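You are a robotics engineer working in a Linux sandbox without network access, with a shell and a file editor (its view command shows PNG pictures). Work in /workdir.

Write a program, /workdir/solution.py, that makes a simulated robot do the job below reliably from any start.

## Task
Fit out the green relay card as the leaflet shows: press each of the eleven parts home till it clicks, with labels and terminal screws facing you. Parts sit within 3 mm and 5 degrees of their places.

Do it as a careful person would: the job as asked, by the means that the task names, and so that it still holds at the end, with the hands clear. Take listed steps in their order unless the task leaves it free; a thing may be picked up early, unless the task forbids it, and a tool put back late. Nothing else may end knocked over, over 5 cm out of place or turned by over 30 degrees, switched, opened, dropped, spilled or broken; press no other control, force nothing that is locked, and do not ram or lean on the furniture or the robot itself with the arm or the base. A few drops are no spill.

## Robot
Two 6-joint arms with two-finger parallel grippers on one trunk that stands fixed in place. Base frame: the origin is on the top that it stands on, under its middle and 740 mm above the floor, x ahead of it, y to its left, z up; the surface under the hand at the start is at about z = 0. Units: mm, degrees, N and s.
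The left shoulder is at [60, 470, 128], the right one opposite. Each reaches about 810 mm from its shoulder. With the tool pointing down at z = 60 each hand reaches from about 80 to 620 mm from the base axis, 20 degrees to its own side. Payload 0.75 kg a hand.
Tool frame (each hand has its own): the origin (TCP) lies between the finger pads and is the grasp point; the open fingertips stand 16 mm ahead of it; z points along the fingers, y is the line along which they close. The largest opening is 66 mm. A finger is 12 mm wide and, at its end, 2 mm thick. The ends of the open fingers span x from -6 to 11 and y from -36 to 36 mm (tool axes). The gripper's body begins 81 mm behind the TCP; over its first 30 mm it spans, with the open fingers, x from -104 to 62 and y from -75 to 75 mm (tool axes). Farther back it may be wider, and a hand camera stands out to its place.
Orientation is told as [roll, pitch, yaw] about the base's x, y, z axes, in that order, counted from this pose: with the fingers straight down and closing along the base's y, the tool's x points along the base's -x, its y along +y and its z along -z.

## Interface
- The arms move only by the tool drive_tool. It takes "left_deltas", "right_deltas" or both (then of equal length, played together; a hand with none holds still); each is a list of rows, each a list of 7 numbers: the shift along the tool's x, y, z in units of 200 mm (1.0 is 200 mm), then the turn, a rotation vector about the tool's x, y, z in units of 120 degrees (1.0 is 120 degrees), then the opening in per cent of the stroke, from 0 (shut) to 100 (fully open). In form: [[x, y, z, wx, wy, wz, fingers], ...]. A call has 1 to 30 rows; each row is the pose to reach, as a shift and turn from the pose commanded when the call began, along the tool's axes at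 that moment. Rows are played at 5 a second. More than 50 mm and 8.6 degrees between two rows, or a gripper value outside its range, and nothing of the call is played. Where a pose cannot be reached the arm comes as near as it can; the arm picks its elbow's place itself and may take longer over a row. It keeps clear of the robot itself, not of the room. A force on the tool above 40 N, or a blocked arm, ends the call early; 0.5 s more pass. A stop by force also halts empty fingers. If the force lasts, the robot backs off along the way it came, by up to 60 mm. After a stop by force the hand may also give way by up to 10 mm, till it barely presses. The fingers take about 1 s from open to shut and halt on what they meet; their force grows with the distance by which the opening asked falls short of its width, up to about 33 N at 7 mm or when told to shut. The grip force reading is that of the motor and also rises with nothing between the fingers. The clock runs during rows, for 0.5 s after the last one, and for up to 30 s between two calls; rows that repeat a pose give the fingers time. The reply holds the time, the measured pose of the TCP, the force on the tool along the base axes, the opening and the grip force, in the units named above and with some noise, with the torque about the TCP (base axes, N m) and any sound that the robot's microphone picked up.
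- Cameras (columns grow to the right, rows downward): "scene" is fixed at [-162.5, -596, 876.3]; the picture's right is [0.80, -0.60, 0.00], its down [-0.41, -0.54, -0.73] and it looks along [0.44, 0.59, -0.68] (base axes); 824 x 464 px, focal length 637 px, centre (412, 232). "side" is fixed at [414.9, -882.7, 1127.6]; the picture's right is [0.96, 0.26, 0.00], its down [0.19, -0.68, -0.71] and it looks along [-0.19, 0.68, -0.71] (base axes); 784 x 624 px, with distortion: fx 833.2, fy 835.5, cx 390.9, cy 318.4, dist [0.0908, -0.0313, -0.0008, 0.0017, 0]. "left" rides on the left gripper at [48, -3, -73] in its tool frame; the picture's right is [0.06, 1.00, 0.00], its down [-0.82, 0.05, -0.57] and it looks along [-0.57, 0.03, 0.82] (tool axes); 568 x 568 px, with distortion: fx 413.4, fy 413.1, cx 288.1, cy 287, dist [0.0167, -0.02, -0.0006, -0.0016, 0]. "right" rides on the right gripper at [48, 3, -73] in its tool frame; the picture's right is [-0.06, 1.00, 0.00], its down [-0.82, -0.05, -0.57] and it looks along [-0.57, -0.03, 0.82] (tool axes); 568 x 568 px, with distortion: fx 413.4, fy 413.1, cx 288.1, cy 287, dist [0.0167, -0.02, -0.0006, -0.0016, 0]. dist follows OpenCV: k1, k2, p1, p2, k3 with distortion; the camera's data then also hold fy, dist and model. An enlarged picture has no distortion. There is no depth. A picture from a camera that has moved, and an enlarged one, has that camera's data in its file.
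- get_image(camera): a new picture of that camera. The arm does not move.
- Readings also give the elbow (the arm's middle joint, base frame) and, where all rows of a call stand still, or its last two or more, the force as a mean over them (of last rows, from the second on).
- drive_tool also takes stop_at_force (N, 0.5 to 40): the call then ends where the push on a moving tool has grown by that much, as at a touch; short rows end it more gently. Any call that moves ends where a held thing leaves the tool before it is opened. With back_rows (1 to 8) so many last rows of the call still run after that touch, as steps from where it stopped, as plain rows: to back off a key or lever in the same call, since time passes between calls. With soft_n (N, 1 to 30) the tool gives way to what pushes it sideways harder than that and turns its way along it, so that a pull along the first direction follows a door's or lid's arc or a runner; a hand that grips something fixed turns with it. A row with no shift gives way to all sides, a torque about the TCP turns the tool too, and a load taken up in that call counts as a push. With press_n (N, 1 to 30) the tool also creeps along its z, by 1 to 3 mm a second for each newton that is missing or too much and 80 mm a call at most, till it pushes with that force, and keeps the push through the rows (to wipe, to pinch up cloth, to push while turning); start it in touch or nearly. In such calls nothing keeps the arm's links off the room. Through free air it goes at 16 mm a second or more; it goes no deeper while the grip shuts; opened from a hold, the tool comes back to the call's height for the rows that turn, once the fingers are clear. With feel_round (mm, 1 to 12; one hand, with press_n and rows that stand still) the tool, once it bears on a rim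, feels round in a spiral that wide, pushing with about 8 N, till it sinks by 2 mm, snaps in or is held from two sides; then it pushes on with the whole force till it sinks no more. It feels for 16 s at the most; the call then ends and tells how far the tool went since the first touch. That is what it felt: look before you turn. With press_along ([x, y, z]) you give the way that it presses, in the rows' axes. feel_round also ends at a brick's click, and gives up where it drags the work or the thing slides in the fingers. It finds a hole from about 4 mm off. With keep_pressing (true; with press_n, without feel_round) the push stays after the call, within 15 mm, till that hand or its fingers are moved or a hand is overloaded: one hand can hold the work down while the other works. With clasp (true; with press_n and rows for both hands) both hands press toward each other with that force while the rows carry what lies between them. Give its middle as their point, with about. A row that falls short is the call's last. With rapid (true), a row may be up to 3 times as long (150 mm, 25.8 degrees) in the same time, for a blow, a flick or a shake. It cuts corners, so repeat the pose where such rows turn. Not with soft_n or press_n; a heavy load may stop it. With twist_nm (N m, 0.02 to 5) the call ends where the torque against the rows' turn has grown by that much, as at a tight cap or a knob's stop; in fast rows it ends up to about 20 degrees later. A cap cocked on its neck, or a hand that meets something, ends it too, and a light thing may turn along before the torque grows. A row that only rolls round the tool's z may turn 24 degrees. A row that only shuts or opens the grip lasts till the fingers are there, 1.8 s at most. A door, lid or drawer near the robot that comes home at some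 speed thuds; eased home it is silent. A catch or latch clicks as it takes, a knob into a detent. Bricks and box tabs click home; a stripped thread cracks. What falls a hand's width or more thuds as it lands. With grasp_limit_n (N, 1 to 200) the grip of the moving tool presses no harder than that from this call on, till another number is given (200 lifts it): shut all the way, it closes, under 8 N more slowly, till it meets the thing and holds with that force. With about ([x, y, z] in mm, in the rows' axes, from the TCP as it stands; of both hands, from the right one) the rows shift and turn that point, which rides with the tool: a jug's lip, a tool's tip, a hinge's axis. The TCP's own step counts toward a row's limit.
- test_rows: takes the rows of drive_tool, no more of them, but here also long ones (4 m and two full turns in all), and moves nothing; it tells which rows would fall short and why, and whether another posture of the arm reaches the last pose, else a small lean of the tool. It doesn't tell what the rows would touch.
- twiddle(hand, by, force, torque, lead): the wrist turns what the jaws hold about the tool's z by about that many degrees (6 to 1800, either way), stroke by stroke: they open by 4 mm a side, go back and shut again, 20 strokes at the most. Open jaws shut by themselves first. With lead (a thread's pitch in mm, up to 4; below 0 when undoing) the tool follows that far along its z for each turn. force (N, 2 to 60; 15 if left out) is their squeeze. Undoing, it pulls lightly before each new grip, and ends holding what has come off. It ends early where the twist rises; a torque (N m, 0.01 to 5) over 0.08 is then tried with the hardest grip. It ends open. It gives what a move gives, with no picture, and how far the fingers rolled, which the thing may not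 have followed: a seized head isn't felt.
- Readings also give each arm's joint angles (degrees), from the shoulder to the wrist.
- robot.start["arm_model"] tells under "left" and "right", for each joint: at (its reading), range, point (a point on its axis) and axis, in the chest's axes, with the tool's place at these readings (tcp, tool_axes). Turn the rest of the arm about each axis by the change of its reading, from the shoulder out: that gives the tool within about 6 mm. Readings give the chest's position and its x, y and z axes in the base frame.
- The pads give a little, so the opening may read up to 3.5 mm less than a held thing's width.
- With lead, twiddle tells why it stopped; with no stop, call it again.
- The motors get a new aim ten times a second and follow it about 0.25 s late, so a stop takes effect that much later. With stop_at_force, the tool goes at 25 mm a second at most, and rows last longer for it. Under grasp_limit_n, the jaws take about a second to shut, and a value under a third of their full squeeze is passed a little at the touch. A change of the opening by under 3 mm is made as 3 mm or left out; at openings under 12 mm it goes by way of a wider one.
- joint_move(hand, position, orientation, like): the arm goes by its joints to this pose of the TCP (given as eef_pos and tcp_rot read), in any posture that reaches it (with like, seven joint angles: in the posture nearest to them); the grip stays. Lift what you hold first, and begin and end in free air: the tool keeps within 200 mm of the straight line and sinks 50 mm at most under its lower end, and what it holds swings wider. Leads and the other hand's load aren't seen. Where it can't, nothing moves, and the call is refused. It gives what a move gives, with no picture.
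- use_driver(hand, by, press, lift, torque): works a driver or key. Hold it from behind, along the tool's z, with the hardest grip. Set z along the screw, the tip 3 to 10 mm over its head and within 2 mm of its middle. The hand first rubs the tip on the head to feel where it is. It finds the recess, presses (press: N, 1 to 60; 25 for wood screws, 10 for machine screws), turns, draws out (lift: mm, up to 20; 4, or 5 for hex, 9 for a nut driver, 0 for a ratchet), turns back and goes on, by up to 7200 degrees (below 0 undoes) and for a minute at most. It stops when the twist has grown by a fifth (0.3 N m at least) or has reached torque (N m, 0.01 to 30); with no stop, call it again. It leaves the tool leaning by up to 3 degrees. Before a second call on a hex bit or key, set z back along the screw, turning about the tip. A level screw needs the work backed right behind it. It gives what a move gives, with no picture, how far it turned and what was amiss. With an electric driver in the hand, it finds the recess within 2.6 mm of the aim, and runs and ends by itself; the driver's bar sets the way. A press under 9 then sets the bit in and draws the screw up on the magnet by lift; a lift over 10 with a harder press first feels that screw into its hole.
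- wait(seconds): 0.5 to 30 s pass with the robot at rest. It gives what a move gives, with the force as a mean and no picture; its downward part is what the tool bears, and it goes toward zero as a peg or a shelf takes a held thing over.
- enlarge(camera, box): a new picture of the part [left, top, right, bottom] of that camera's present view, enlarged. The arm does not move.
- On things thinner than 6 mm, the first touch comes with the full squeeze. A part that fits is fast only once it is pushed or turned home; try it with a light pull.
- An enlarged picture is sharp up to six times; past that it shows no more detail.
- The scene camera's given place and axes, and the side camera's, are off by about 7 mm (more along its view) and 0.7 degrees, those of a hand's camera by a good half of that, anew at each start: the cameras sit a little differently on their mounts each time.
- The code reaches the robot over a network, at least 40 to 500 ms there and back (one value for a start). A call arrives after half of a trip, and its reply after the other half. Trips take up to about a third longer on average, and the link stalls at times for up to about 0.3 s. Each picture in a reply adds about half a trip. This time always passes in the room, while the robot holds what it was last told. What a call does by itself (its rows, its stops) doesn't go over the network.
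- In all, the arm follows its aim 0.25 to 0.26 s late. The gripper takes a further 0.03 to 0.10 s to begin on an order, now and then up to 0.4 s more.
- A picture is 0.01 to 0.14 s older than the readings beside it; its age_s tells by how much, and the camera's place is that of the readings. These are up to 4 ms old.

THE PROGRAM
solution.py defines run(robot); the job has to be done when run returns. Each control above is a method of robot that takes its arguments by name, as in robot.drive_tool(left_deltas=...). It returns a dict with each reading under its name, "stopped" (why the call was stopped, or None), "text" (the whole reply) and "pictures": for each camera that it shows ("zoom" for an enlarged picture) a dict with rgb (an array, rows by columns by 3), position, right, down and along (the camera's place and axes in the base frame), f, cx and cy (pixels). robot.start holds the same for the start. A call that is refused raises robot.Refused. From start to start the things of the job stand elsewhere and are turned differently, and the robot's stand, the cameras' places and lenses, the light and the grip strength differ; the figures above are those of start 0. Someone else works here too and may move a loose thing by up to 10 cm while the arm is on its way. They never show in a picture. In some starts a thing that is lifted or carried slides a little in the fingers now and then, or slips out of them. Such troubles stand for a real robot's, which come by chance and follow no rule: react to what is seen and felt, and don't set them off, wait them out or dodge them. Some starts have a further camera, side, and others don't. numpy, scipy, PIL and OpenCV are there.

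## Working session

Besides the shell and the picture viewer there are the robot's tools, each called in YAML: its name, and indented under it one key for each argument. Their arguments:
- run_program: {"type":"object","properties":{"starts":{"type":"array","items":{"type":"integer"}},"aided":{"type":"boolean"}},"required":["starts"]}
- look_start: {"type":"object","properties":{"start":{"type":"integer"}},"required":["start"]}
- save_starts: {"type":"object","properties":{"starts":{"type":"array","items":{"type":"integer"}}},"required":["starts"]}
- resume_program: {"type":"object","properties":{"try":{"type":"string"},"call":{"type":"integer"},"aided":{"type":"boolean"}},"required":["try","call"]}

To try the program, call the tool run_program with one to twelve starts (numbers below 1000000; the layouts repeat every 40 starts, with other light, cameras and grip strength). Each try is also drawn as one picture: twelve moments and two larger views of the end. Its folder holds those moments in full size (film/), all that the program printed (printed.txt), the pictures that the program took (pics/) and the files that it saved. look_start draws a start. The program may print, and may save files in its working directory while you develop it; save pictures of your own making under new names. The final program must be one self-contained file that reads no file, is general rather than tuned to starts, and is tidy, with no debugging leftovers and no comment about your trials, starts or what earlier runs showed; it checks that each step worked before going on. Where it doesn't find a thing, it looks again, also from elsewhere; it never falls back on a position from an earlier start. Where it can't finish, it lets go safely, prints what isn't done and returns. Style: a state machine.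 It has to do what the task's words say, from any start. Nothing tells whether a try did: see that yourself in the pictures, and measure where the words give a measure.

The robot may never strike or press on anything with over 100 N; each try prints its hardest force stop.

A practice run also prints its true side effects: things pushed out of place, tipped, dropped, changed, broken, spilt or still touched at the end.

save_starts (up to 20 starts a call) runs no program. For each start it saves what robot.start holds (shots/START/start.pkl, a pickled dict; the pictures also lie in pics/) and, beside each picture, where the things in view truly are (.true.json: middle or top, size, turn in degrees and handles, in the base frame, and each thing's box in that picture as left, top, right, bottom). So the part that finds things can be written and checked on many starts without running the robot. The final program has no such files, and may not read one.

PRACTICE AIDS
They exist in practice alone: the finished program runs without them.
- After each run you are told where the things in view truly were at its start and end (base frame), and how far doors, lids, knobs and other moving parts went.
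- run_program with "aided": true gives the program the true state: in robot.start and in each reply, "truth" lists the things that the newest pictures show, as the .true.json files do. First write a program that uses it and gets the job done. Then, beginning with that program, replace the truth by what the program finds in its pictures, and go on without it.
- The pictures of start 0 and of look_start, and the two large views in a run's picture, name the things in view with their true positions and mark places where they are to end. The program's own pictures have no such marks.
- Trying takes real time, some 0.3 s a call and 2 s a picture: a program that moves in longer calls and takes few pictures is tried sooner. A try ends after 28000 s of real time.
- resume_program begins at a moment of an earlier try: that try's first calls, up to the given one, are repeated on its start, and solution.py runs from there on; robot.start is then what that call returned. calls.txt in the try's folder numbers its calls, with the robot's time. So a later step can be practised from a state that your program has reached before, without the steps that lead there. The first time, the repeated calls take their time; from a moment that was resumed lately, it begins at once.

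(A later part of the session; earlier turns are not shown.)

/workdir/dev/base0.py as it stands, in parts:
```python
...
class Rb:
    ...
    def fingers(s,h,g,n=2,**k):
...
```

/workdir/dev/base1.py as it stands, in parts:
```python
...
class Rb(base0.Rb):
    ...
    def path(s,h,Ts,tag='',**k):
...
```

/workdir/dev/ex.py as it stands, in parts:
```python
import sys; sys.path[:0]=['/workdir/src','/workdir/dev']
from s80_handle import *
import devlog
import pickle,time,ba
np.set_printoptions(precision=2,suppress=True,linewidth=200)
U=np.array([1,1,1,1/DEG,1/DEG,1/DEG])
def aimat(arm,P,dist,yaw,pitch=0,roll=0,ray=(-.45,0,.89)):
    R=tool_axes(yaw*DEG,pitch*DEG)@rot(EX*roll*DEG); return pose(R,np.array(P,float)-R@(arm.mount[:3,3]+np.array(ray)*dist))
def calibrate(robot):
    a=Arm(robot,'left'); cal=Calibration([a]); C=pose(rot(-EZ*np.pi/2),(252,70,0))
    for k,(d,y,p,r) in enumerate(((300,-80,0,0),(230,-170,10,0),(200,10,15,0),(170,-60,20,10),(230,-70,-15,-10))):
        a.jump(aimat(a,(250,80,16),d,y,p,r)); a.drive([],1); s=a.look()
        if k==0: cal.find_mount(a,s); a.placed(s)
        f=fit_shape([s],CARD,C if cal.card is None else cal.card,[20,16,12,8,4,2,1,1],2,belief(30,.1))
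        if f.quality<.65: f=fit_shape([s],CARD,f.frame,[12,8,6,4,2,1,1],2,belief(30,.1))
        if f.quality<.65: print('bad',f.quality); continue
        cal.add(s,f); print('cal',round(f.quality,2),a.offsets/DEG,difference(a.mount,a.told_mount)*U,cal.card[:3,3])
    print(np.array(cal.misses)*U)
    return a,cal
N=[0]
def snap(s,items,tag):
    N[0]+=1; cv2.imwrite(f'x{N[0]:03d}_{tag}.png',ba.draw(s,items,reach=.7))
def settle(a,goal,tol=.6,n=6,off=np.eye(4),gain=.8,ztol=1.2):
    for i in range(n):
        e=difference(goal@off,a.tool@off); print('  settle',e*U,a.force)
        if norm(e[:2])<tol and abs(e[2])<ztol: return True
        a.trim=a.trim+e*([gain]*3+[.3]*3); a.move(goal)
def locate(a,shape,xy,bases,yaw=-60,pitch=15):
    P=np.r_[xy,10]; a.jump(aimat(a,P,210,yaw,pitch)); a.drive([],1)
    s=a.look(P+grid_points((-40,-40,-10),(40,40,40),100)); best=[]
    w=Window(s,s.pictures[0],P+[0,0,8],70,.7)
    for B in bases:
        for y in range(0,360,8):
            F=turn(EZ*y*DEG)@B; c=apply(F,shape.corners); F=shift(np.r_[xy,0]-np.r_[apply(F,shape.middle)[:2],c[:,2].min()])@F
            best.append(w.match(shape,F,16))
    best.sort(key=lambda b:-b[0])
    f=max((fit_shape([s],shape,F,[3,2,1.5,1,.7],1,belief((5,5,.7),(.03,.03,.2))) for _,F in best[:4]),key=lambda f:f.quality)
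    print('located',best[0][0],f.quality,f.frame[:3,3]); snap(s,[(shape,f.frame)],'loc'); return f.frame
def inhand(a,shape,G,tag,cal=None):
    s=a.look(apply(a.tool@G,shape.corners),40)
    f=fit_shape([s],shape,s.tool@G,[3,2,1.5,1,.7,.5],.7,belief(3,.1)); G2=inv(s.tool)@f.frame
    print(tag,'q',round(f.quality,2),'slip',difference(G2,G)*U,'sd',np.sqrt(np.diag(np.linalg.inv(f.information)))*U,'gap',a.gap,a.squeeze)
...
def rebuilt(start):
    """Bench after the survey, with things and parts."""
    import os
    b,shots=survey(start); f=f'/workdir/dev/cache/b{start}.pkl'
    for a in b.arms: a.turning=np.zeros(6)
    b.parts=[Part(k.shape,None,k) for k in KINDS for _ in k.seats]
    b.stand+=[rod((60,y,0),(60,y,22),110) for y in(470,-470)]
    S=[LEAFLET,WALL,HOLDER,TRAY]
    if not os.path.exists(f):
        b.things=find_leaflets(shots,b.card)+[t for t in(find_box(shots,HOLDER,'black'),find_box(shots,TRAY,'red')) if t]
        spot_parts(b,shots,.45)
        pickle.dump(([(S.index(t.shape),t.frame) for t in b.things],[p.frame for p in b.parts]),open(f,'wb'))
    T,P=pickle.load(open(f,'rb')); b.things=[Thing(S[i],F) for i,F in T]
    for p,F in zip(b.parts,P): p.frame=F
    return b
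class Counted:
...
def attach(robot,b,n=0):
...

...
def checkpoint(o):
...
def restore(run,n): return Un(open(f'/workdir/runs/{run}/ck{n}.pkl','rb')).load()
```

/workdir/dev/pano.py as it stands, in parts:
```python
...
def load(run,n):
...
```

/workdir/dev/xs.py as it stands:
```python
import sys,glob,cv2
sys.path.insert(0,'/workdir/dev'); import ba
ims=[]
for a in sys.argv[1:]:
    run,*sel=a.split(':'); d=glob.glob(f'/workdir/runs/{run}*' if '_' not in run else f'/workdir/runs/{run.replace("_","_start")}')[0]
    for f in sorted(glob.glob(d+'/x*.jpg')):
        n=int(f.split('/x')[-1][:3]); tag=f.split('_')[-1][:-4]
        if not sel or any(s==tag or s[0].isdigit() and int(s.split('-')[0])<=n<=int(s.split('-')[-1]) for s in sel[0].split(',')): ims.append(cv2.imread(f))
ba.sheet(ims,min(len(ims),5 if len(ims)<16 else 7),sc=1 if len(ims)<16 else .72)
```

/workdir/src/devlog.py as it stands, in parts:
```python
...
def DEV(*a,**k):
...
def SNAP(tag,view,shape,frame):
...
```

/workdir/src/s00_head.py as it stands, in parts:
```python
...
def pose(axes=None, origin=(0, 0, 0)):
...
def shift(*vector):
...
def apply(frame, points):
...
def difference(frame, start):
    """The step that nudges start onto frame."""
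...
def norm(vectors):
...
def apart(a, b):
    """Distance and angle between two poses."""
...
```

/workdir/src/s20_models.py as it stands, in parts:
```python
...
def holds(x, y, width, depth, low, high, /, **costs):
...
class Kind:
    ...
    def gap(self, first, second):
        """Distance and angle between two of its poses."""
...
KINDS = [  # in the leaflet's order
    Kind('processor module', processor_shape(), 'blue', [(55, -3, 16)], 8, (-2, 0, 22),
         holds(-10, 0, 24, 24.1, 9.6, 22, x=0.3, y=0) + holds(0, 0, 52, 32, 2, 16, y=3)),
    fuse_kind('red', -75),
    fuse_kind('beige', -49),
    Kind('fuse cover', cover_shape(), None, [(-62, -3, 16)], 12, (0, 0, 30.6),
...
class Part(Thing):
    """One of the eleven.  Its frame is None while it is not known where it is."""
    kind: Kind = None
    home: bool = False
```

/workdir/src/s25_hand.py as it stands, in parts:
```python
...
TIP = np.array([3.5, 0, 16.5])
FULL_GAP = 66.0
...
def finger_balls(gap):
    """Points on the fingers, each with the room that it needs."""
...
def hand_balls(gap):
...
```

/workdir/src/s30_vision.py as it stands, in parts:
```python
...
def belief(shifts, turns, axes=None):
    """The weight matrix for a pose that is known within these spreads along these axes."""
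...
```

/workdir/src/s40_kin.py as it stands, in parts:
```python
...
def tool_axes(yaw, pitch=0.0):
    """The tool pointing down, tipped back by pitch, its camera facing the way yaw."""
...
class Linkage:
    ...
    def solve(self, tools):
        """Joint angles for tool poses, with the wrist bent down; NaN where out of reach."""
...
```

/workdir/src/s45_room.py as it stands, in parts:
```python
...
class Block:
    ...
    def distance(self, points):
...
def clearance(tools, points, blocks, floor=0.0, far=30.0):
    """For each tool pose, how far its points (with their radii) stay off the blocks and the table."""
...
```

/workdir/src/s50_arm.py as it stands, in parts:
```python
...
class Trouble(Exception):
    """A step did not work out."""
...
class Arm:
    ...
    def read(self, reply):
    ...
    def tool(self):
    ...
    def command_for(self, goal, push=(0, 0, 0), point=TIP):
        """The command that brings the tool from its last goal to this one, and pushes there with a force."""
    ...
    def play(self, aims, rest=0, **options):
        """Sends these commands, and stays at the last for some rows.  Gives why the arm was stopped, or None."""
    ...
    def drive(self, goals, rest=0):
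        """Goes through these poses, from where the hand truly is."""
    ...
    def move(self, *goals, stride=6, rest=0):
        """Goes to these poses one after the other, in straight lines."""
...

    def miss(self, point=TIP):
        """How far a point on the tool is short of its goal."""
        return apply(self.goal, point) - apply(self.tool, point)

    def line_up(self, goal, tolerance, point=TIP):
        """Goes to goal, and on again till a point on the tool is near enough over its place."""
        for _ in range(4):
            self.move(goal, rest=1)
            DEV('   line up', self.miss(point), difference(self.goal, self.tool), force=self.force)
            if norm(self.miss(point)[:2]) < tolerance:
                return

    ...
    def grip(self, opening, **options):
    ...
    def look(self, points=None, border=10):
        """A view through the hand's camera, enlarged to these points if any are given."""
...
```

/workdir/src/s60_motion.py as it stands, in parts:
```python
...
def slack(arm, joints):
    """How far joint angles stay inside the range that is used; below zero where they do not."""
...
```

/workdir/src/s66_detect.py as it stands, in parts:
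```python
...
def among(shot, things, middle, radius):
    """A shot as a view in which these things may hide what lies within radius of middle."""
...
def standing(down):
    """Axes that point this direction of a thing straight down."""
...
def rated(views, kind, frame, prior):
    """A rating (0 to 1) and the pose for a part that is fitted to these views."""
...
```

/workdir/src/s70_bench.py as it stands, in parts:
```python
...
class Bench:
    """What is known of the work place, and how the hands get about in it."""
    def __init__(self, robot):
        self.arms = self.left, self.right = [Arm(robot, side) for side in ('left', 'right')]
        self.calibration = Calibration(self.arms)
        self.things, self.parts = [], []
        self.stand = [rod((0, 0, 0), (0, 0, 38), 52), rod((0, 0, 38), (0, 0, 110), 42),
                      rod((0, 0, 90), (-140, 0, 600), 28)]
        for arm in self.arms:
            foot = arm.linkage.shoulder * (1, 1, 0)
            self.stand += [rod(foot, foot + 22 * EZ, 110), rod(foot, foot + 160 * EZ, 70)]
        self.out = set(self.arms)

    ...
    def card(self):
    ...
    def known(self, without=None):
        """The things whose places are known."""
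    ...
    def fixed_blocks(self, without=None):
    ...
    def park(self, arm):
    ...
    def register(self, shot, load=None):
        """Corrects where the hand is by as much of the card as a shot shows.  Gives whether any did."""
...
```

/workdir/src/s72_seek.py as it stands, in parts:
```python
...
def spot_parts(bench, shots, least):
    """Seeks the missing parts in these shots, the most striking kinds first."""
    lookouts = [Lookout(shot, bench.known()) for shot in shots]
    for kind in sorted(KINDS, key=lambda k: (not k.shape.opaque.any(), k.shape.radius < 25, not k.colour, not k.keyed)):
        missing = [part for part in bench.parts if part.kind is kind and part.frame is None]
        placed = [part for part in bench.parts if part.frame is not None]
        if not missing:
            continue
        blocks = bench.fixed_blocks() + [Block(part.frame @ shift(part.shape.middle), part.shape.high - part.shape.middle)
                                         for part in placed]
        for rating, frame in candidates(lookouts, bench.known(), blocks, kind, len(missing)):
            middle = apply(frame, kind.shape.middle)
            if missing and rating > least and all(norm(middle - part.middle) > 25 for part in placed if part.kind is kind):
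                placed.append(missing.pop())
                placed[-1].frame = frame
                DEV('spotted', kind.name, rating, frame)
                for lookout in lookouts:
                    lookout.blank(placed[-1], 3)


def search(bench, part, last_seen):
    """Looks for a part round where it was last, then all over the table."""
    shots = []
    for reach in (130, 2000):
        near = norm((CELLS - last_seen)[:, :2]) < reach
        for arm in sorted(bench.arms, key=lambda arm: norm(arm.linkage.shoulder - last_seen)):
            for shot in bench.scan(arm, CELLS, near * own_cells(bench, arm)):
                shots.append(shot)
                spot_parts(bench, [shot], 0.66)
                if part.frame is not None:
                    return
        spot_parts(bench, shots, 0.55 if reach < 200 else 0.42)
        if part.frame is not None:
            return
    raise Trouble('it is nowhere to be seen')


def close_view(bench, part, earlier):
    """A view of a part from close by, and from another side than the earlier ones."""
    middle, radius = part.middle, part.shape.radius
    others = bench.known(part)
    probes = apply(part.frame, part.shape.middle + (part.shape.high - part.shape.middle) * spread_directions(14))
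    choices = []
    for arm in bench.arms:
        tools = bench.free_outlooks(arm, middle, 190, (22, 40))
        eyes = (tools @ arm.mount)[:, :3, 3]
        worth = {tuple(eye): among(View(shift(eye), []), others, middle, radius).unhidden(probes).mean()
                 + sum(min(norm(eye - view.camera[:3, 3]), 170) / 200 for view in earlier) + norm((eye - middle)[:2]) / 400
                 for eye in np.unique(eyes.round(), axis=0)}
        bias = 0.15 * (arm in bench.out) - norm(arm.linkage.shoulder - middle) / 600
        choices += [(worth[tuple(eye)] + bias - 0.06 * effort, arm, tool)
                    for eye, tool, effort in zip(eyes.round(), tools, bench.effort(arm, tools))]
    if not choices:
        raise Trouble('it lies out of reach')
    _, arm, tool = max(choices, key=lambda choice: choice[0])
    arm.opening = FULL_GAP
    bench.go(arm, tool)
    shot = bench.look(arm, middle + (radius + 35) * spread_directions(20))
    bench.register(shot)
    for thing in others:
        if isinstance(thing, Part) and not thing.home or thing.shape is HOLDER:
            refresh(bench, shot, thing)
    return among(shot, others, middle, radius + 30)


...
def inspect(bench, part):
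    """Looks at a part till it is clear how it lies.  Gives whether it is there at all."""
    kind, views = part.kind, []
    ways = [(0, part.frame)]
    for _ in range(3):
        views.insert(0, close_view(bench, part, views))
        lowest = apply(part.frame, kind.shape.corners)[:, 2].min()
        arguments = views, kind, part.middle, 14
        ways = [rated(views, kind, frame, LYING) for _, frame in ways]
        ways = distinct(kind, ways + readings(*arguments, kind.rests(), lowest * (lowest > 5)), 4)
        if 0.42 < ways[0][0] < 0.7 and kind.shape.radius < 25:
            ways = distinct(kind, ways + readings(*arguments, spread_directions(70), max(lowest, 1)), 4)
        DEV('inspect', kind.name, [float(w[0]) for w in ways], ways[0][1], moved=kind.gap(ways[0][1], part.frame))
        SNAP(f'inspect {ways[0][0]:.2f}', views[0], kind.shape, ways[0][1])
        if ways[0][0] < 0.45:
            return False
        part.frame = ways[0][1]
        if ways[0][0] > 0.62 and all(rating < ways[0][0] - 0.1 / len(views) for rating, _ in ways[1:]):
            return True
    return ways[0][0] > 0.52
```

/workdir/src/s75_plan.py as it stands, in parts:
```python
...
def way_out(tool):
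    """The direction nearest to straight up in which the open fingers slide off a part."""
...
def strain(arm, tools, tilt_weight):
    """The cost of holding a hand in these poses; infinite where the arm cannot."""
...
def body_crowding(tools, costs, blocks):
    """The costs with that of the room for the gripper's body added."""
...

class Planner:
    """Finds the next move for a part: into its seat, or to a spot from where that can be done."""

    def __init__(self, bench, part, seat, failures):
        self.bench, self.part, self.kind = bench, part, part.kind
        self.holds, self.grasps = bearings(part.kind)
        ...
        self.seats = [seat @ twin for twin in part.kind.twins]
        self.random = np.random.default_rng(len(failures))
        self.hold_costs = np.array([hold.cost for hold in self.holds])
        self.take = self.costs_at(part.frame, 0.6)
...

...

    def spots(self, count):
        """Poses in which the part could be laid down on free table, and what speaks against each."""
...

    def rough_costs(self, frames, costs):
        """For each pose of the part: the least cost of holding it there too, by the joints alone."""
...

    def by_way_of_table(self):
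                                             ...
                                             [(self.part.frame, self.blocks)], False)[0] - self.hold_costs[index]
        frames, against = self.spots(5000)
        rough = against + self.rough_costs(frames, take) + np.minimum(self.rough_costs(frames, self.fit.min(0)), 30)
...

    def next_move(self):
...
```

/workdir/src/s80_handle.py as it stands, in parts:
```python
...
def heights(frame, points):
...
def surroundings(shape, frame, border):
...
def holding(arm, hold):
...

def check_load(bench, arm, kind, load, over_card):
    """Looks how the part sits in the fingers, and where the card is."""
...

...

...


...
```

```bash
cd /workdir/src; python - <<'E'
import re
p='s50_arm.py'; s=open(p).read()
s=s.replace('''    def miss(self, point=TIP):''','''    def push(self, forces, point, rest=1):
        """Pushes on what it touches with these forces in turn, at a point on the tool."""
        self.goal, self.turning = self.tool, np.zeros(6)
        goal = shift(0, 0, -2) @ self.tool
        return self.play([self.command_for(goal, force, point) for force in forces], rest)

    def miss(self, point=TIP):''')
s=s.replace("        for _ in range(4):\n            self.move(goal, rest=1)","        for _ in range(3):\n            self.move(goal, rest=1)")
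open(p,'w').write(s)

p='s70_bench.py'; s=open(p).read()
s=s.replace("self.things, self.parts = [], []","self.things, self.refuted = [], []\n        self.parts = [Part(kind.shape, None, kind, seat) for kind in KINDS for seat in kind.seats]")
open(p,'w').write(s)

p='s20_models.py'; s=open(p).read()
s=s.replace("    kind: Kind = None\n    home","    kind: Kind = None\n    seat: tuple = None\n    home")
open(p,'w').write(s)

p='s72_seek.py'; s=open(p).read()
s=s.replace('''            if missing and rating > least and all(norm(middle - part.middle) > 25 for part in placed if part.kind is kind):''',
'''            taken = any(norm(middle - part.middle) < 25 for part in placed if part.kind is kind)
            refuted = any(norm(middle - place) < 10 for other, place in bench.refuted if other is kind)
            if missing and rating > least and not taken and not refuted:''')
s=s.replace('''    raise Trouble('it is nowhere to be seen')''','''    bench.refuted = []
    raise Trouble('it is nowhere to be seen')''')
s=s.replace('''    for reach in (130, 2000):
''','''    for arm in bench.arms:
        arm.opening = FULL_GAP
    for reach in (130, 2000):
''')
open(p,'w').write(s)

p='s75_plan.py'; s=open(p).read()
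a=s.index("    def spots(self, count):"); b=s.index("    def rough_costs")
s=s[:a]+s[b:]
s=s.replace('''class Planner:''','''def spots(kind, frame, blocks, count, seed):
    """Poses in which a part, now in frame, could be laid down on free table, and what speaks against each."""
    shape, random = kind.shape, np.random.default_rng(seed)
    places = random.uniform((70, -280, 8), (450, 380, 8), (count, 3))
    room = np.min([block.distance(places) for block in blocks], 0) - shape.radius
    places, room = places[room > 12], room[room > 12]
    rests = np.array(kind.rests())
    present = np.max([rests @ twin[:3, :3] @ -frame[2, :3] for twin in kind.twins], 0)
    chances = 1 + len(rests) * (present == present.max())
    chosen = random.choice(len(rests), len(places), p=chances / chances.sum())
    uprights = [shift(0, 0, max((shape.corners - shape.middle) @ down)) @ pose(standing(down)) @ shift(-shape.middle)
                for down in rests]
    frames = np.array([pose(rot(EZ * random.uniform(0, 2 * np.pi)), place * (1, 1, 0)) @ uprights[rest]
                       for place, rest in zip(places, chosen)])
    return frames, 1.5 * np.exp(-room / 20) + 1.5 * (present < present.max())[chosen]


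def resting_place(bench, arm, kind, load):
    """The handiest pose in which to lay down what a hand holds."""
    blocks = bench.fixed_blocks()
    frames, costs = spots(kind, arm.tool @ load.frame, blocks, 3000, 0)
    tools = frames @ inv(load.frame)
    costs = body_crowding(tools, costs + strain(arm, tools, 0.6), blocks)
    costs += norm(tools[:, :3, 3] - arm.tool[:3, 3]) / 200 + np.maximum(-clearance(tools, finger_balls(arm.gap), []), 0)
    return frames[costs.argmin()]


class Planner:''')
s=s.replace("        self.random = np.random.default_rng(len(failures))\n","        self.seed = len(failures)\n")
s=s.replace("self.spots(5000)","spots(self.kind, self.part.frame, self.blocks, 5000, self.seed)")
open(p,'w').write(s)

p='s80_handle.py'; s=open(p).read()
a=s.index("def check_load("); 
s=s[:a]+'''def check_load(bench, move, kind, load):
    """Looks how the part sits in the fingers, and where the card is."""
    arm = move.arm
    if not holding(arm, move.hold):
        raise Trouble('it has slipped out of the fingers')
    shot = bench.look(arm, surroundings(load.shape, arm.tool @ load.frame, 45 if move.seats else 10))
    if move.seats and not bench.register(shot, load):
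        raise Trouble('the card does not show as it should')

    def reading(angle, slide, freedom):
        start = pose(rot(EY * angle * DEG), TIP + slide) @ shift(-TIP) @ load.frame
        prior = belief((2, 0.7, 2), np.array([1.5, freedom, 1.5]) * DEG, shot.tool[:3, :3])
        rating, frame = rated([shot], kind, shot.tool @ start, prior)
        slip = np.array(kind.gap(inv(shot.tool) @ frame, load.frame))
        return rating - min(slip @ (0.006, 0.003 / DEG), 0.14), rating, frame

    ways = [reading(0, 0, 1.5)] + [reading(angle, 0, 8) for angle in (0, -6, 6)]
    if max(way[0] for way in ways) < 0.72:
        ways += [reading(angle, 5 * slide, 8) for angle in (0, -15, 15, -30, 30) for slide in (0, EX, -EX, EZ, -EZ)]
    _, rating, frame = max(ways, key=lambda way: way[0])
    DEV('in hand', rating, len(ways), first=ways[0][1], slip=difference(inv(shot.tool) @ frame, load.frame), gap=arm.gap)
    SNAP(f'held {rating:.2f}', shot, kind.shape, frame)
    if rating < 0.45:
        raise Trouble('it has turned in the fingers')
    load.frame = inv(shot.tool) @ frame


def let_go(arm, opening):
    """Opens the fingers and draws them off the part."""
    arm.drive([arm.tool], 1)
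    arm.grip(opening)
    arm.move(shift(way_out(arm.tool) * 35) @ arm.tool, stride=7)


def set_down(bench, part, move, load):
    """Lays the held part on the table."""
    arm = move.arm
    goal = move.target @ inv(load.frame)
    goal[2, 3] += max(-clearance(goal, finger_balls(move.opening), [])[0], 0)
    arm.move(shift(0, 0, 6) @ goal, shift(0, 0, -1) @ goal, stride=3)
    DEV('set down', arm.miss(), force=arm.force)
    part.frame = arm.tool @ load.frame
    part.frame[2, 3] -= heights(part.frame, part.shape.corners).min()
    let_go(arm, move.hold.width + 14)


def seat_error(kind, frame, seat):
    """How a pose differs from the seated one, along the card's axes."""
    return min((difference(inv(seat) @ frame @ twin, np.eye(4)) for twin in kind.twins), key=lambda step: norm(step[3:]))


def is_in(kind, error):
    """Whether a part with this error is past the mouth of its socket."""
    return error[2] < kind.travel / 2 and norm(error[:2]) < 2.5 and norm(error[3:]) < 8 * DEG


def rock(arm, foot):
    """Bears down lightly and pushes to all sides in turn, so that the part slides down the socket's bevel."""
    angles = np.arange(13) * 1.0
    sideways = 3.0 * np.minimum(np.minimum(angles + 1, angles[::-1]) / 2, 1)
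    arm.push(np.c_[sideways * np.cos(angles), sideways * np.sin(angles), np.full(len(angles), -3.0)], foot)


def enter(bench, part, move, load):
    """Sets the part, held over its socket, into it."""
    arm, kind = move.arm, part.kind
    arm.heard, misses = '', 0
    for _ in range(8):
        check_load(bench, move, kind, load)
        aside = 1.3 * (misses > 1) * rot(EZ * 2.4 * misses)[0]
        goal, foot = shift(aside) @ move.target @ inv(load.frame), load.frame[:3, 3]
        above = shift(0, 0, kind.travel + 8) @ goal
        if (slack(arm, arm.linkage.solve(goal)) < -4 * DEG
                or clearance(goal, hand_balls(move.hold.width), bench.fixed_blocks())[0] < -2):
            raise Trouble('it has slid too far in the fingers')
        if apart(above, arm.tool)[1] < 5 * DEG:
            arm.line_up(shift(0, 0, kind.travel + 2.5) @ goal, 1.0, foot)
            arm.move(goal, stride=2)
            error = seat_error(kind, arm.tool @ load.frame, move.target)
            DEV('enter', error, force=arm.force)
            if not is_in(kind, error) and norm(arm.miss(foot)[:2]) < 2:
                rock(arm, foot)
                error = seat_error(kind, arm.tool @ load.frame, move.target)
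                DEV('rocked', error, force=arm.force)
            if is_in(kind, error):
                return
            misses += 1
        arm.move(shift(0, 0, max((above - arm.tool)[2, 3], 0)) @ arm.tool, above, rest=1)
    raise Trouble('it does not go into its socket')


def has_clicked(arm):
    return arm.heard.rfind('snap') > arm.heard.rfind('pop')


def bear_down(arm, point):
    """Presses straight down at a point on the tool, harder and harder, till it clicks or gives way."""
    start = apply(arm.tool, point)
    for forces in ((6, 12, 17), (22, 26), (30, 32), (35,)):
        if has_clicked(arm) or arm.force[2] > 35 or norm(apply(arm.tool, point) - start) > 7:
            break
        stopped = arm.push(-np.outer(forces, EZ), point)
        DEV('   press', forces[-1], apply(arm.tool, point) - start, force=arm.force, gap=arm.gap, stopped=stopped)
        if stopped:
            break


def press_held(part, move, load):
    """Presses the part home through the grip and lets go."""
    arm = move.arm
    part.frame = arm.tool @ load.frame
    bear_down(arm, apply(load.frame, part.kind.crown))
    DEV('pressed', has_clicked(arm), seat_error(part.kind, arm.tool @ load.frame, move.target))
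    let_go(arm, move.hold.width + 6)


def press_by_fingertips(bench, part):
    """Presses a part that stands in its socket home with the shut fingers.  Gives the arm that did."""
    crown = apply(part.frame, part.kind.crown)
    tools = np.array([pose(bench.card[:3, :3] @ tool_axes(yaw * DEG), crown) @ shift(-TIP) for yaw in range(0, 360, 30)])
    costs = [body_crowding(tools, strain(arm, tools, 0), bench.fixed_blocks(part)) + np.abs(tools[:, :3, 0] @ bench.card[:3, 1])
             + norm(crown - arm.linkage.shoulder) / 200 for arm in bench.arms]
    side, index = np.unravel_index(np.argmin(costs), np.shape(costs))
    arm, goal = bench.arms[side], tools[index]
    arm.opening, arm.heard = 0, ''
    bench.go(arm, shift(0, 0, 20) @ goal)
    bench.register(bench.look(arm))
    arm.line_up(shift(0, 0, 4) @ goal, 1.2)
    arm.move(shift(0, 0, -2) @ goal, stride=2)
    bear_down(arm, TIP)
    arm.drive([arm.tool], 1)
    arm.move(shift(0, 0, 25) @ arm.tool)
    arm.grip(FULL_GAP)
    return arm


def measure_seat(bench, arm, part, seat):
    """Looks how a part sits on its socket.  Gives its error, or None if it does not show there."""
    shot = bench.look(arm, surroundings(part.shape, seat, 35))
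    bench.register(shot)
    view = among(shot, bench.known(part), part.middle, part.shape.radius + 10)
    rating, frame = max((rated([view], part.kind, start, belief((0.7, 0.7, 4), 2 * DEG))
                         for start in (seat, part.frame, shift(0, 0, 3) @ seat)), key=lambda way: way[0])
    DEV('seat', rating, seat_error(part.kind, frame, seat))
    SNAP(f'seat {rating:.2f}', view, part.shape, frame)
    if rating < 0.5:
        return None
    part.frame = frame
    return seat_error(part.kind, frame, seat)
'''
open(p,'w').write(s)
open('s90_main.py','w').write('''from s80_handle import *


# ---------------------------------------------------------------- the job

MOST_PICKS, MOST_MISHAPS = 12, 10


class State(Enum):
    SURVEY = auto()
    CHOOSE = auto()
    SEARCH = auto()
    INSPECT = auto()
    PICK = auto()
    SET_DOWN = auto()
    ENTER = auto()
    PRESS = auto()
    VERIFY = auto()
    PRESS_AGAIN = auto()
    RECOVER = auto()
    FINISH = auto()
    DONE = auto()


class Job:
    """The state machine.  Each state is the method of its name, which gives the next state."""

    def __init__(self, robot):
        self.bench, self.setbacks = Bench(robot), (Trouble, robot.Refused)
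        self.state, self.waiting = State.SURVEY, list(self.bench.parts)
        self.part = self.seat = self.last_seen = self.arm = self.move = self.load = None
        self.failures, self.picks, self.presses, self.mishaps = [], 0, 0, 0

    def step(self):
        DEV('==', self.state.name, self.part and self.part.kind.name)
        try:
            self.state = getattr(self, self.state.name.lower())()
        except self.setbacks as setback:
            print(f'{self.part.kind.name if self.part else "work place"}: {setback}')
            DEV('TROUBLE', setback)
            self.mishaps += 1
            self.state = State.RECOVER

    def survey(self):
        survey(self.bench)
        return State.CHOOSE

    def choose(self):
        if not self.waiting:
            return State.FINISH
        self.part = self.waiting.pop(0)
        self.seat, self.last_seen = self.bench.card @ shift(self.part.seat), self.bench.card[:3, 3]
        self.failures, self.picks, self.mishaps = [], 0, 0
        return State.SEARCH

    def search(self):
        if self.part.frame is None:
            search(self.bench, self.part, self.last_seen)
        return State.INSPECT

    def inspect(self):
        self.last_seen = self.part.middle
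        if not inspect(self.bench, self.part):
            self.bench.refuted.append((self.part.kind, self.last_seen))
            self.part.frame = None
            raise Trouble('it is not where it was thought to be')
        if is_in(self.part.kind, seat_error(self.part.kind, self.part.frame, self.seat)) and self.presses < 3:
            return State.PRESS_AGAIN
        return State.PICK if self.picks < MOST_PICKS else State.CHOOSE

    def pick(self):
        self.picks, self.presses = self.picks + 1, 0
        self.move = Planner(self.bench, self.part, self.seat, self.failures).next_move()
        if self.move is None:
            raise Trouble('the fingers have no room to take it')
        DEV('move', self.move.arm.side, self.move.cost, self.move.seats, self.move.grasp, self.move.opening, self.move.target)
        self.arm = self.move.arm
        self.failures.append((self.arm, self.part.frame @ self.move.grasp))
        self.load = pick(self.bench, self.part, self.move)
        self.part.frame = None
        return State.ENTER if self.move.seats else State.SET_DOWN

    def carry(self, height):
        self.bench.go(self.arm, shift(0, 0, height) @ self.move.target @ inv(self.load.frame), self.load)

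    def set_down(self):
        self.carry(18)
        check_load(self.bench, self.move, self.part.kind, self.load)
        set_down(self.bench, self.part, self.move, self.load)
        self.load = None
        return State.INSPECT

    def enter(self):
        self.carry(self.part.kind.travel + 10)
        enter(self.bench, self.part, self.move, self.load)
        return State.PRESS

    def press(self):
        press_held(self.part, self.move, self.load)
        self.load = None
        return State.VERIFY

    def verify(self):
        error = measure_seat(self.bench, self.arm, self.part, self.seat)
        if has_clicked(self.arm) and (error is None or norm(error[:3]) < 3):
            self.part.frame, self.part.home = self.seat, True
            return State.CHOOSE
        return State.INSPECT

    def press_again(self):
        self.presses += 1
        self.arm = press_by_fingertips(self.bench, self.part)
        return State.VERIFY

    def recover(self):
        """Lays down what is still held, and frees the hand."""
        if self.mishaps > MOST_MISHAPS + 3:
            return State.FINISH
        if self.load and self.arm.opening == 0 and self.arm.gap > 1:
            self.move.target = resting_place(self.bench, self.arm, self.part.kind, self.load)
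            self.carry(25)
            set_down(self.bench, self.part, self.move, self.load)
        elif self.load:
            self.last_seen = self.arm.tool[:3, 3]
        self.load = None
        if self.part is None:
            return State.SURVEY if self.mishaps < 3 else State.FINISH
        return State.SEARCH if self.mishaps < MOST_MISHAPS else State.CHOOSE

    def finish(self):
        for arm in self.bench.arms:
            try:
                self.bench.park(arm)
            except self.setbacks as setback:
                print(f'The {arm.side} hand is not back at its place: {setback}')
        missing = [part.kind.name for part in self.bench.parts if not part.home]
        print('Not fitted: ' + ', '.join(missing) if missing else 'All eleven parts are home.')
        return State.DONE


def run(robot):
    job = Job(robot)
    while job.state is not State.DONE:
        job.step()
''')
E
cd /workdir; cat > dev/live.py <<'E'
import sys; sys.path[:0]=['/workdir/dev']
import ex
from ex import *
from s90_main import *
import traceback
def save(job):
    r=job.setbacks; job.setbacks=None; checkpoint(job); job.setbacks=r
def go(robot,resume=None,until=None,tweak=None):
    if resume is None:
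        r=Counted(robot,0); job=Job(r)
    elif isinstance(resume[0],int):
        b=rebuilt(resume[0]); job=Job.__new__(Job); attach(robot,b,resume[1]); b.refuted=[]
        job.__dict__.update(bench=b,state=State.CHOOSE,waiting=list(b.parts),part=None,seat=None,last_seen=None,arm=None,move=None,load=None,failures=[],picks=0,presses=0,mishaps=0)
    else:
        job=restore(*resume); attach(robot,job.bench,resume[1])
    job.setbacks=(Trouble,robot.Refused)
    if tweak: tweak(job)
    try:
        while job.state is not State.DONE and not (until and until(job)):
            save(job); job.step()
        save(job)
    except Exception:
        DEV(traceback.format_exc()); print(traceback.format_exc())
E
sed -i 's/b.parts=\[Part(k.shape,None,k) for k in KINDS for _ in k.seats\]/b.parts=[Part(k.shape,None,k,s) for k in KINDS for s in k.seats]; b.refuted=[]/' dev/ex.py
cat > solution.py <<'E'
import sys; sys.path.insert(0,'/workdir/dev')
import live
def run(robot):
    live.go(robot,(0,39),until=lambda j:j.mishaps>2)
E
python -c "
import sys; sys.path.insert(0,'dev'); import live"; tail -3 runs/014_start0/calls.txt | cut -c1-200
```

```text
37 74.7 s enlarge
38 79.2 s drive_tool
39 79.4 s enlarge
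```

resume_program:
  try: "014_start0"
  call: 39

```text
start 0: the program ran to its end; ended at 385 s after 163 calls; force stops 1, the hardest at 40 N; side effects: w fuse beige is still touched; picture: runs/020_start0/film.png
truly, at the start (base frame, mm): plug-in relay middle [412.0, 376.0, 21.0], turned -79.0 degrees; plug-in relay middle [170.0, 252.0, 21.0], turned 99.0 degrees; plug-in relay middle [200.0, 390.0, 21.0], turned -32.0 degrees; timer module middle [345.0, 341.0, 24.0], turned 84.0 degrees; processor module middle [376.0, 270.0, 11.0], turned 11.0 degrees; orange terminal block middle [366.0, -32.0, 12.0], turned -176.0 degrees; green terminal block middle [141.0, -98.0, 8.0], turned -123.0 degrees; grey terminal block middle [242.0, -202.0, 12.0], turned -157.0 degrees; red fuse middle [122.0, -1.0, 3.0], turned 149.0 degrees; beige fuse middle [167.0, -162.0, 3.0], turned -67.0 degrees; fuse cover middle [377.0, 117.0, 16.0], turned 30.0 degrees; clogged element middle [390.0, -440.0, 18.0], turned 90.0 degrees; leaflet middle [541.0, -560.0, 133.0], turned -90.0 degrees; scrap tray middle [280.0, -365.0, 15.0], turned -90.0 degrees; parts holder middle [310.0, -135.0, 7.0], turned -90.0 degrees
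truly, at the end (base frame, mm): plug-in relay middle [412.0, 376.0, 21.0], turned -79.0 degrees; plug-in relay middle [170.0, 252.0, 21.0], turned 99.0 degrees; plug-in relay middle [200.0, 390.0, 21.0], turned -32.0 degrees; timer module middle [345.0, 341.0, 24.0], turned 84.0 degrees; processor module middle [252.0, 15.0, 27.0], turned -90.0 degrees; orange terminal block middle [366.0, -32.0, 12.0], turned -176.0 degrees; green terminal block middle [141.0, -98.0, 8.0], turned -123.0 degrees; grey terminal block middle [242.0, -202.0, 12.0], turned -157.0 degrees; red fuse middle [252.0, 145.0, 31.0], turned -89.0 degrees; beige fuse middle [253.0, 122.0, 40.0], turned -90.0 degrees; fuse cover middle [377.0, 117.0, 16.0], turned 30.0 degrees; clogged element middle [390.0, -440.0, 18.0], turned 90.0 degrees; scrap tray middle [280.0, -365.0, 15.0], turned -90.0 degrees; parts holder middle [310.0, -135.0, 7.0], turned -90.0 degrees; leaflet middle [543.0, 51.0, 133.0], turned -90.0 degrees; leaflet middle [541.0, -560.0, 133.0], turned -90.0 degrees
beige fuse: it no longer lies as it did
beige fuse: it has turned in the fingers
beige fuse: it has slid too far in the fingers
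```

```bash
cd /workdir; grep -v "snap [0-9]" runs/020_start0/log.txt | cut -c1-170; python dev/xs.py 020
```

```text
   1 #39 == CHOOSE None
   1 #39 == SEARCH processor module
   1 #39 == INSPECT processor module
  11 #42 register q=0.00 support=0.00 tool=[0.0 0.0 0.0 | -0.0 -0.0 -0.0]
  13 #42 inspect processor module [0.76 0.49 0.48 0.47] [371.1 266.1 -0.1 | -0.0 -0.2 10.8] moved=[2.7 0.06]
  13 #42 == PICK processor module
  13 #42 move left 0.47 True [-10.0 -3.5 33.3 | 127.3 127.3 0.0] 38.00 [244.9 12.2 16.0 | 0.0 0.0 -89.8]
  19 #44 pregrasp 0.87 [-1.1 0.1 0.8 | -0.0 0.0 -0.1]
  21 #45    line up [-0.52 0.35 -0.20] [-0.5 0.3 -0.2 | 0.2 0.1 0.2] force=[0.60 0.40 0.90]
  23 #46 down [-0.81 0.28 -0.22] to_table=False force=[0.70 -1.10 2.4]
  25 #47 shut 22.80 33.50 [-0.28 -0.16 1.24] width=24.00
  26 #48 lifted 22.80 33.40
  26 #48 == ENTER processor module
  36 #50 register q=0.86 support=579.15 tool=[0.9 0.6 0.2 | -0.2 0.1 0.0]
  37 #50 in hand 0.88 4 first=0.88 slip=[0.2 0.6 -1.8 | -0.4 -0.0 -0.4] gap=22.80
  40 #51    line up [-1.19 -0.16 0.99] [-1.1 -0.1 1.0 | -0.1 0.2 0.1] force=[-0.10 -0.60 0.90]
  42 #52    line up [0.92 -0.93 -1.64] [0.8 -0.8 -1.7 | -0.2 -0.2 0.1] force=[0.80 -2.4 -2.2]
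  43 #53    line up [-1.20 -0.63 1.37] [-1.1 -0.6 1.4 | -0.0 0.1 0.1] force=[-0.30 2.5 -0.90]
  46 #54 enter [-0.6 0.3 1.1 | -0.0 0.1 0.1] force=[1.10 -0.20 5.1]
  46 #54 == PRESS processor module
  50 #55   SOUND heard: snap
  50 #55    press 17 [0.20 -0.27 -1.21] force=[1.00 -0.40 24.5] gap=22.80 stopped=None
  50 #55 pressed True [-0.2 0.6 -0.1 | 0.2 -0.1 0.2]
  56 #58 == VERIFY processor module
  58 #59 register q=0.83 support=641.75 tool=[-0.1 0.1 0.0 | 0.0 0.1 0.0]
  58 #59 seat 0.86 [-0.0 -0.2 -0.2 | 0.0 -0.2 -0.1]
  58 #59 == CHOOSE processor module
  58 #59 == SEARCH red fuse
  58 #59 == INSPECT red fuse
  62 #61 register q=0.96 support=207.70 tool=[1.4 0.2 0.2 | -0.1 0.1 -0.0]
  63 #61 inspect red fuse [0.85 0.63 0.59 0.53] [120.6 -8.7 -0.4 | -110.4 30.2 109.6] moved=[3.7 0.05]
  63 #61 == PICK red fuse
  65 #61 move left 4.27 False [-16.4 0.0 5.7 | 115.7 0.0 137.9] 32.60 [87.6 148.0 1.8 | -110.7 24.6 115.6]
  76 #63 pregrasp 0.87 [2.2 1.0 0.9 | 0.2 0.2 0.2]
  79 #64    line up [1.31 0.78 0.42] [1.4 0.8 0.4 | 0.0 0.3 0.2] force=[0.50 -0.80 1.00]
  80 #65    line up [0.47 -0.66 -0.59] [0.4 -0.6 -0.6 | -0.0 -0.1 0.1] force=[1.00 -6.2 -1.60]
  81 #66 down [-0.37 -0.27 -0.88] to_table=True force=[-0.70 1.50 9.3]
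  83 #67 shut 17.80 33.00 [-0.81 -0.30 -0.85] width=18.60
  85 #68 lifted 17.80 32.30
  85 #68 == SET_DOWN red fuse
  92 #70 in hand 0.93 4 first=0.93 slip=[0.4 0.5 -0.4 | -0.2 0.6 -0.1] gap=17.80
  96 #71 set down [-1.19 -0.11 -0.35] force=[1.10 -0.30 2.4]
 103 #74 == INSPECT red fuse
 107 #76 register q=0.80 support=119.74 tool=[-3.0 -1.1 4.0 | 0.1 0.5 0.2]
 108 #76 inspect red fuse [0.81 0.61 0.60 0.55] [86.5 145.5 2.4 | -113.2 24.8 113.7] moved=[3.4 0.04]
 108 #76 == PICK red fuse
 108 #76 move left 3.59 True [-14.9 0.0 24.2 | 166.3 0.0 68.9] 32.60 [244.3 142.2 21.3 | 0.0 0.0 -89.8]
 114 #78 pregrasp 0.91 [2.5 2.4 -1.4 | -0.2 -0.1 -0.5]
 116 #79    line up [1.18 0.25 0.35] [1.2 0.3 0.3 | -0.3 -0.1 -0.1] force=[-1.60 -1.20 1.50]
 117 #80    line up [0.71 0.38 0.12] [0.6 0.3 0.1 | 0.1 -0.2 0.1] force=[-0.70 -2.9 -1.70]
 119 #81 down [0.44 -0.40 -3.3] to_table=True force=[-2.0 9.1 17.7]
 121 #82 shut 17.80 33.00 [0.86 0.20 -3.3] width=18.60
 123 #83 lifted 17.80 32.60
 123 #83 == ENTER red fuse
 140 #86 register q=0.90 support=1242.53 tool=[-0.9 0.0 -0.3 | -0.0 0.1 -0.1]
 141 #86 in hand 0.62 29 first=0.59 slip=[-1.6 -0.6 -0.3 | 0.1 -4.1 -0.4] gap=17.80
 144 #87    line up [0.94 0.29 -0.13] [0.9 0.4 -0.2 | -0.3 -0.0 0.1] force=[-0.70 -1.10 0.80]
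 147 #88 enter [1.6 -0.2 5.0 | 0.3 -0.6 -0.1] force=[-3.7 4.3 11.0]
 154 #89 rocked [1.2 1.4 2.0 | 0.2 -0.5 0.4] force=[0.60 -0.30 6.4]
 154 #89 == PRESS red fuse
 157 #90   SOUND heard: snap
 157 #90    press 17 [0.30 -0.15 -5.0] force=[-2.4 0.70 23.9] gap=17.90 stopped=None
 157 #90 pressed True [1.1 1.8 -3.0 | 0.6 0.2 0.8]
 164 #93 == VERIFY red fuse
 166 #94 register q=0.89 support=558.54 tool=[0.1 -0.0 0.0 | -0.0 -0.0 0.0]
 166 #94 seat 0.77 [0.2 0.3 -0.5 | 0.9 0.0 1.3]
 166 #94 == CHOOSE red fuse
 166 #94 == SEARCH beige fuse
 166 #94 == INSPECT beige fuse
 178 #97 register q=0.00 support=0.00 tool=[-0.0 -0.0 0.0 | -0.0 0.0 0.0]
 179 #97 inspect beige fuse [0.87 0.60 0.57 0.52] [152.9 -154.8 0.2 | 51.8 78.8 -51.6] moved=[2.9 0.03]
 179 #97 == PICK beige fuse
 181 #97 move right 3.76 False [-16.5 0.0 16.5 | 0.0 90.0 0.0] 32.60 [445.6 -260.2 1.8 | -111.8 23.0 116.8]
 192 #99 pregrasp 0.91 [2.5 -1.1 1.2 | 0.4 0.6 -0.2]
 194 #100    line up [0.38 0.68 -0.01] [0.5 0.7 -0.0 | -0.1 0.3 -0.1] force=[0.50 0.40 1.60]
 196 #101 down [-0.09 -0.62 -0.96] to_table=True force=[-0.40 0.40 1.50]
 197 #102 shut 17.80 33.00 [-1.68 -0.28 -0.67] width=18.60
 199 #103 lifted 17.80 32.90
 199 #103 == SET_DOWN beige fuse
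 221 #106 in hand 0.88 4 first=0.87 slip=[2.5 -1.4 -0.5 | 0.9 -1.7 0.8] gap=17.80
 226 #107 set down [-1.15 0.37 0.29] force=[0.20 0.40 0.90]
 231 #110 == INSPECT beige fuse
 235 #112 register q=0.00 support=0.00 tool=[-0.0 -0.0 0.0 | 0.0 -0.0 -0.0]
 236 #112 inspect beige fuse [0.91 0.71 0.64 0.60] [445.5 -262.5 -0.5 | -114.5 23.6 115.0] moved=[3.6 0.04]
 236 #112 == PICK beige fuse
 236 #112 move right 4.77 True [-17.3 0.0 23.4 | 169.2 0.0 61.6] 32.60 [244.4 116.2 21.3 | 0.0 -0.0 90.2]
 245 #115 pregrasp 0.96 [1.2 -0.4 2.1 | -0.0 -0.1 -0.2]
 247 #116    line up [0.54 -0.50 0.39] [0.5 -0.4 0.3 | -0.3 -0.1 -0.0] force=[-0.20 0.40 1.00]
 248 #117 down [1.13 0.31 0.13] to_table=True force=[-4.7 -2.6 4.7]
 250 #118 shut 17.80 32.90 [0.60 0.29 0.13] width=18.60
 251 #119 lifted 17.80 32.70
 251 #119 == ENTER beige fuse
 262 #121 register q=0.91 support=1161.55 tool=[0.8 -0.4 -0.8 | 0.0 -0.0 -0.2]
 262 #121 in hand 0.66 29 first=0.66 slip=[0.6 -0.9 -0.6 | -1.1 0.0 -0.5] gap=17.80
 265 #122    line up [1.20 -0.15 1.00] [1.2 -0.3 0.9 | 0.4 0.1 -0.3] force=[-2.3 -4.5 1.00]
 267 #123    line up [-0.65 -0.99 0.04] [-0.7 -0.9 0.1 | -0.2 0.1 -0.1] force=[1.90 4.6 -2.0]
 269 #124    line up [-0.19 0.27 -0.45] [-0.2 0.3 -0.4 | -0.1 0.0 -0.1] force=[2.4 5.8 -1.40]
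 271 #125 enter [1.4 0.1 6.2 | -0.3 -0.5 0.2] force=[-0.20 -2.1 6.9]
 275 #126 rocked [0.0 0.3 4.3 | -0.1 -0.4 0.2] force=[-0.30 -0.90 7.3]
 279 #128 register q=0.92 support=1165.68 tool=[-0.1 -0.1 -0.2 | 0.0 -0.0 0.0]
 280 #128 in hand 0.63 29 first=0.62 slip=[1.0 -0.1 1.6 | -0.2 4.8 0.0] gap=17.80
 282 #129    line up [1.40 1.77 0.47] [1.3 1.7 0.5 | 0.0 -0.0 -0.2] force=[-0.90 -3.9 0.70]
 283 #130    line up [1.31 0.67 0.47] [1.2 0.6 0.5 | 0.0 -0.0 -0.3] force=[-1.60 -4.4 0.20]
 284 #131    line up [1.22 0.48 0.37] [1.1 0.5 0.4 | 0.0 -0.0 -0.3] force=[-1.70 -3.3 -0.30]
 286 #132 enter [0.5 0.5 3.3 | 0.1 -0.2 0.0] force=[-0.30 -1.60 5.3]
 286 #132 == PRESS beige fuse
 288 #133    press 17 [-0.43 -3.5 -5.3] force=[2.3 4.5 21.0] gap=17.80 stopped=None
 289 #134    press 26 [-1.93 -11.3 -18.1] force=[0.30 2.1 -0.40] gap=0.00 stopped=stopped in row 3 (right hand): the force on the tool passed its limit at 40 N (the readi
 290 #134 pressed False [-11.7 3.1 -14.8 | 2.1 2.4 0.6]
 293 #137 == VERIFY beige fuse
 294 #138 register q=0.88 support=332.97 tool=[-0.6 0.0 -0.0 | 0.0 -0.1 -0.0]
 294 #138 seat 0.57 [2.6 1.1 -5.8 | -2.8 7.2 1.5]
 294 #138 == INSPECT beige fuse
 300 #140 register q=0.88 support=872.07 tool=[-0.3 -1.1 -1.7 | 0.0 -0.1 -0.1]
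 300 #140 inspect beige fuse [0.93 0.66 0.64 0.57] [245.2 116.4 25.6 | 6.0 24.5 -87.4] moved=[9.5 0.27]
 300 #140 == PICK beige fuse
 301 #140 move left 1.18 True [0.0 -4.9 29.1 | -124.7 -124.7 -5.4] 18.60 [244.4 116.2 21.3 | 0.0 -0.0 90.2]
 312 #144 pregrasp 0.49 [-1.0 -0.2 0.6 | -0.1 0.1 -0.3]
 312 #144 TROUBLE it no longer lies as it did
 312 #144 == RECOVER beige fuse
 312 #144 == SEARCH beige fuse
 312 #144 == INSPECT beige fuse
 315 #146 register q=0.89 support=908.04 tool=[0.7 1.2 -0.5 | -0.2 0.2 0.1]
 316 #146 inspect beige fuse [0.93 0.71 0.64 0.55] [244.6 116.4 26.4 | 5.5 25.2 -87.6] moved=[0.94 0.01]
 316 #146 == PICK beige fuse
 316 #146 move left 1.19 True [0.0 2.0 29.7 | -124.7 124.7 5.4] 18.60 [244.4 116.2 21.3 | 0.0 -0.0 90.2]
 325 #149 pregrasp 0.78 [-0.3 0.5 0.3 | 0.0 -0.4 -0.1]
 327 #150    line up [-0.15 -1.84 0.36] [-0.2 -1.9 0.4 | 0.1 -0.2 0.0] force=[2.0 -5.2 -1.40]
 328 #151    line up [-1.21 -2.2 2.6] [-1.2 -2.2 2.6 | -0.2 0.0 0.1] force=[-1.70 3.1 0.70]
 330 #152    line up [-1.09 -1.88 2.1] [-1.1 -1.8 2.2 | -0.2 0.0 -0.1] force=[1.50 -2.6 -1.40]
 332 #153 down [-1.50 -2.2 2.4] to_table=False force=[0.20 -0.60 0.70]
 334 #154 shut 3.80 32.80 [-1.47 -2.1 3.3] width=4.60
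 336 #155 lifted 3.80 32.50
 336 #155 == ENTER beige fuse
 354 #158 register q=0.81 support=537.27 tool=[-0.2 0.6 -0.3 | -0.2 0.2 -0.0]
 354 #158 in hand 0.42 29 first=0.42 slip=[-1.0 0.6 -2.4 | -0.2 0.6 0.0] gap=3.80
 355 #158 TROUBLE it has turned in the fingers
 355 #158 == RECOVER beige fuse
 372 #161 set down [-0.74 -2.3 2.0] force=[0.10 -0.10 1.50]
 377 #164 == SEARCH beige fuse
 377 #164 == INSPECT beige fuse
 382 #166 register q=0.82 support=233.55 tool=[-0.8 -0.8 1.0 | -0.0 0.0 -0.1]
 383 #166 inspect beige fuse [0.87 0.58 0.55 0.45] [83.7 112.5 1.9 | -52.8 77.1 53.5] moved=[18.7 1.55]
 383 #166 == PICK beige fuse
 385 #166 move left 3.98 False [-16.9 0.0 12.4 | 137.9 0.0 115.7] 32.60 [80.7 138.1 1.8 | 123.3 2.4 -128.8]
 393 #168 pregrasp 0.93 [0.6 0.4 -0.5 | -0.1 0.1 0.1]
 395 #169    line up [-1.11 -2.8 1.41] [-1.1 -2.8 1.4 | -0.1 -0.1 -0.0] force=[1.00 -1.90 1.50]
 397 #170    line up [-1.12 -2.9 1.72] [-1.1 -2.9 1.7 | -0.2 -0.1 -0.0] force=[0.20 2.0 0.90]
 398 #171    line up [-1.11 -2.8 1.31] [-1.1 -2.8 1.3 | -0.2 -0.1 -0.0] force=[-0.40 2.5 -0.80]
 400 #172 down [-1.22 1.20 -1.28] to_table=True force=[0.30 -0.80 2.3]
 402 #173 shut 17.80 33.20 [0.88 0.83 -0.58] width=18.60
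 404 #174 lifted 17.80 32.40
 404 #174 == SET_DOWN beige fuse
 415 #176 in hand 0.83 4 first=0.83 slip=[0.4 0.4 -0.9 | -0.1 -1.2 0.3] gap=17.80
 419 #177 set down [-1.31 -0.99 -0.11] force=[-0.30 2.1 12.8]
 425 #180 == INSPECT beige fuse
 428 #182 register q=1.00 support=40.45 tool=[0.2 0.1 0.3 | 0.0 0.0 -0.0]
 429 #182 inspect beige fuse [0.87 0.61 0.56 0.52] [81.8 138.7 1.0 | 125.7 2.8 -126.6] moved=[1.28 0.04]
 429 #182 == PICK beige fuse
 429 #182 move left 3.87 True [-16.5 0.0 23.2 | 166.3 0.0 68.9] 32.60 [244.4 116.2 21.3 | 0.0 0.0 -89.8]
 436 #184 pregrasp 0.93 [0.1 -0.0 0.5 | -0.2 -1.0 0.0]
 438 #185    line up [0.79 -1.74 1.57] [0.7 -1.7 1.5 | -0.2 -0.6 -0.2] force=[0.20 -0.20 0.50]
 439 #186    line up [0.38 -0.46 0.46] [0.3 -0.5 0.4 | 0.3 -0.3 -0.4] force=[0.50 1.10 0.30]
 440 #187 down [1.42 -0.33 -1.43] to_table=True force=[-1.50 -0.10 8.2]
 442 #188 shut 17.70 33.10 [1.97 -1.85 -1.20] width=18.60
 444 #189 lifted 17.70 32.80
 444 #189 == ENTER beige fuse
 458 #191 register q=0.89 support=1146.28 tool=[-0.6 0.1 -0.3 | -0.0 0.1 -0.1]
 459 #191 in hand 0.69 29 first=0.60 slip=[1.4 0.7 -3.5 | 0.7 1.7 0.9] gap=17.70
 462 #192    line up [-0.91 -1.30 -0.47] [-0.7 -1.4 -0.4 | 0.2 0.4 -0.2] force=[-2.3 1.50 3.1]
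 464 #193    line up [-0.99 -1.33 -0.32] [-1.0 -1.5 -0.2 | 0.3 0.2 0.2] force=[-1.90 3.3 4.5]
 466 #194    line up [-0.95 -1.09 -0.34] [-0.9 -1.2 -0.3 | 0.2 0.1 0.1] force=[-2.1 6.0 5.0]
 468 #195 enter [1.2 0.8 6.4 | -0.2 -1.0 0.5] force=[-1.60 0.80 13.3]
 474 #196   SOUND heard: snap
 474 #196 rocked [0.8 0.7 3.4 | -0.0 -1.2 0.6] force=[-2.2 1.50 10.5]
 477 #197   SOUND heard: pop
 478 #198 register q=0.90 support=1109.65 tool=[-0.0 -0.4 0.1 | -0.0 0.0 0.0]
 479 #198 in hand 0.62 29 first=0.58 slip=[1.5 0.0 -0.7 | 0.1 2.9 -0.2] gap=17.80
 482 #199    line up [-0.10 -0.87 -1.75] [-0.1 -1.0 -1.7 | 0.3 0.1 0.1] force=[-4.3 5.9 9.2]
 486 #200 enter [2.2 0.0 7.5 | 0.3 -1.3 -0.2] force=[-1.80 3.0 14.4]
 491 #202 register q=0.90 support=1103.06 tool=[0.2 0.1 0.1 | -0.0 -0.0 -0.0]
 491 #202 in hand 0.78 4 first=0.78 slip=[0.2 0.3 -4.8 | -0.1 -5.4 -0.4] gap=17.80
 491 #202 TROUBLE it has slid too far in the fingers
```

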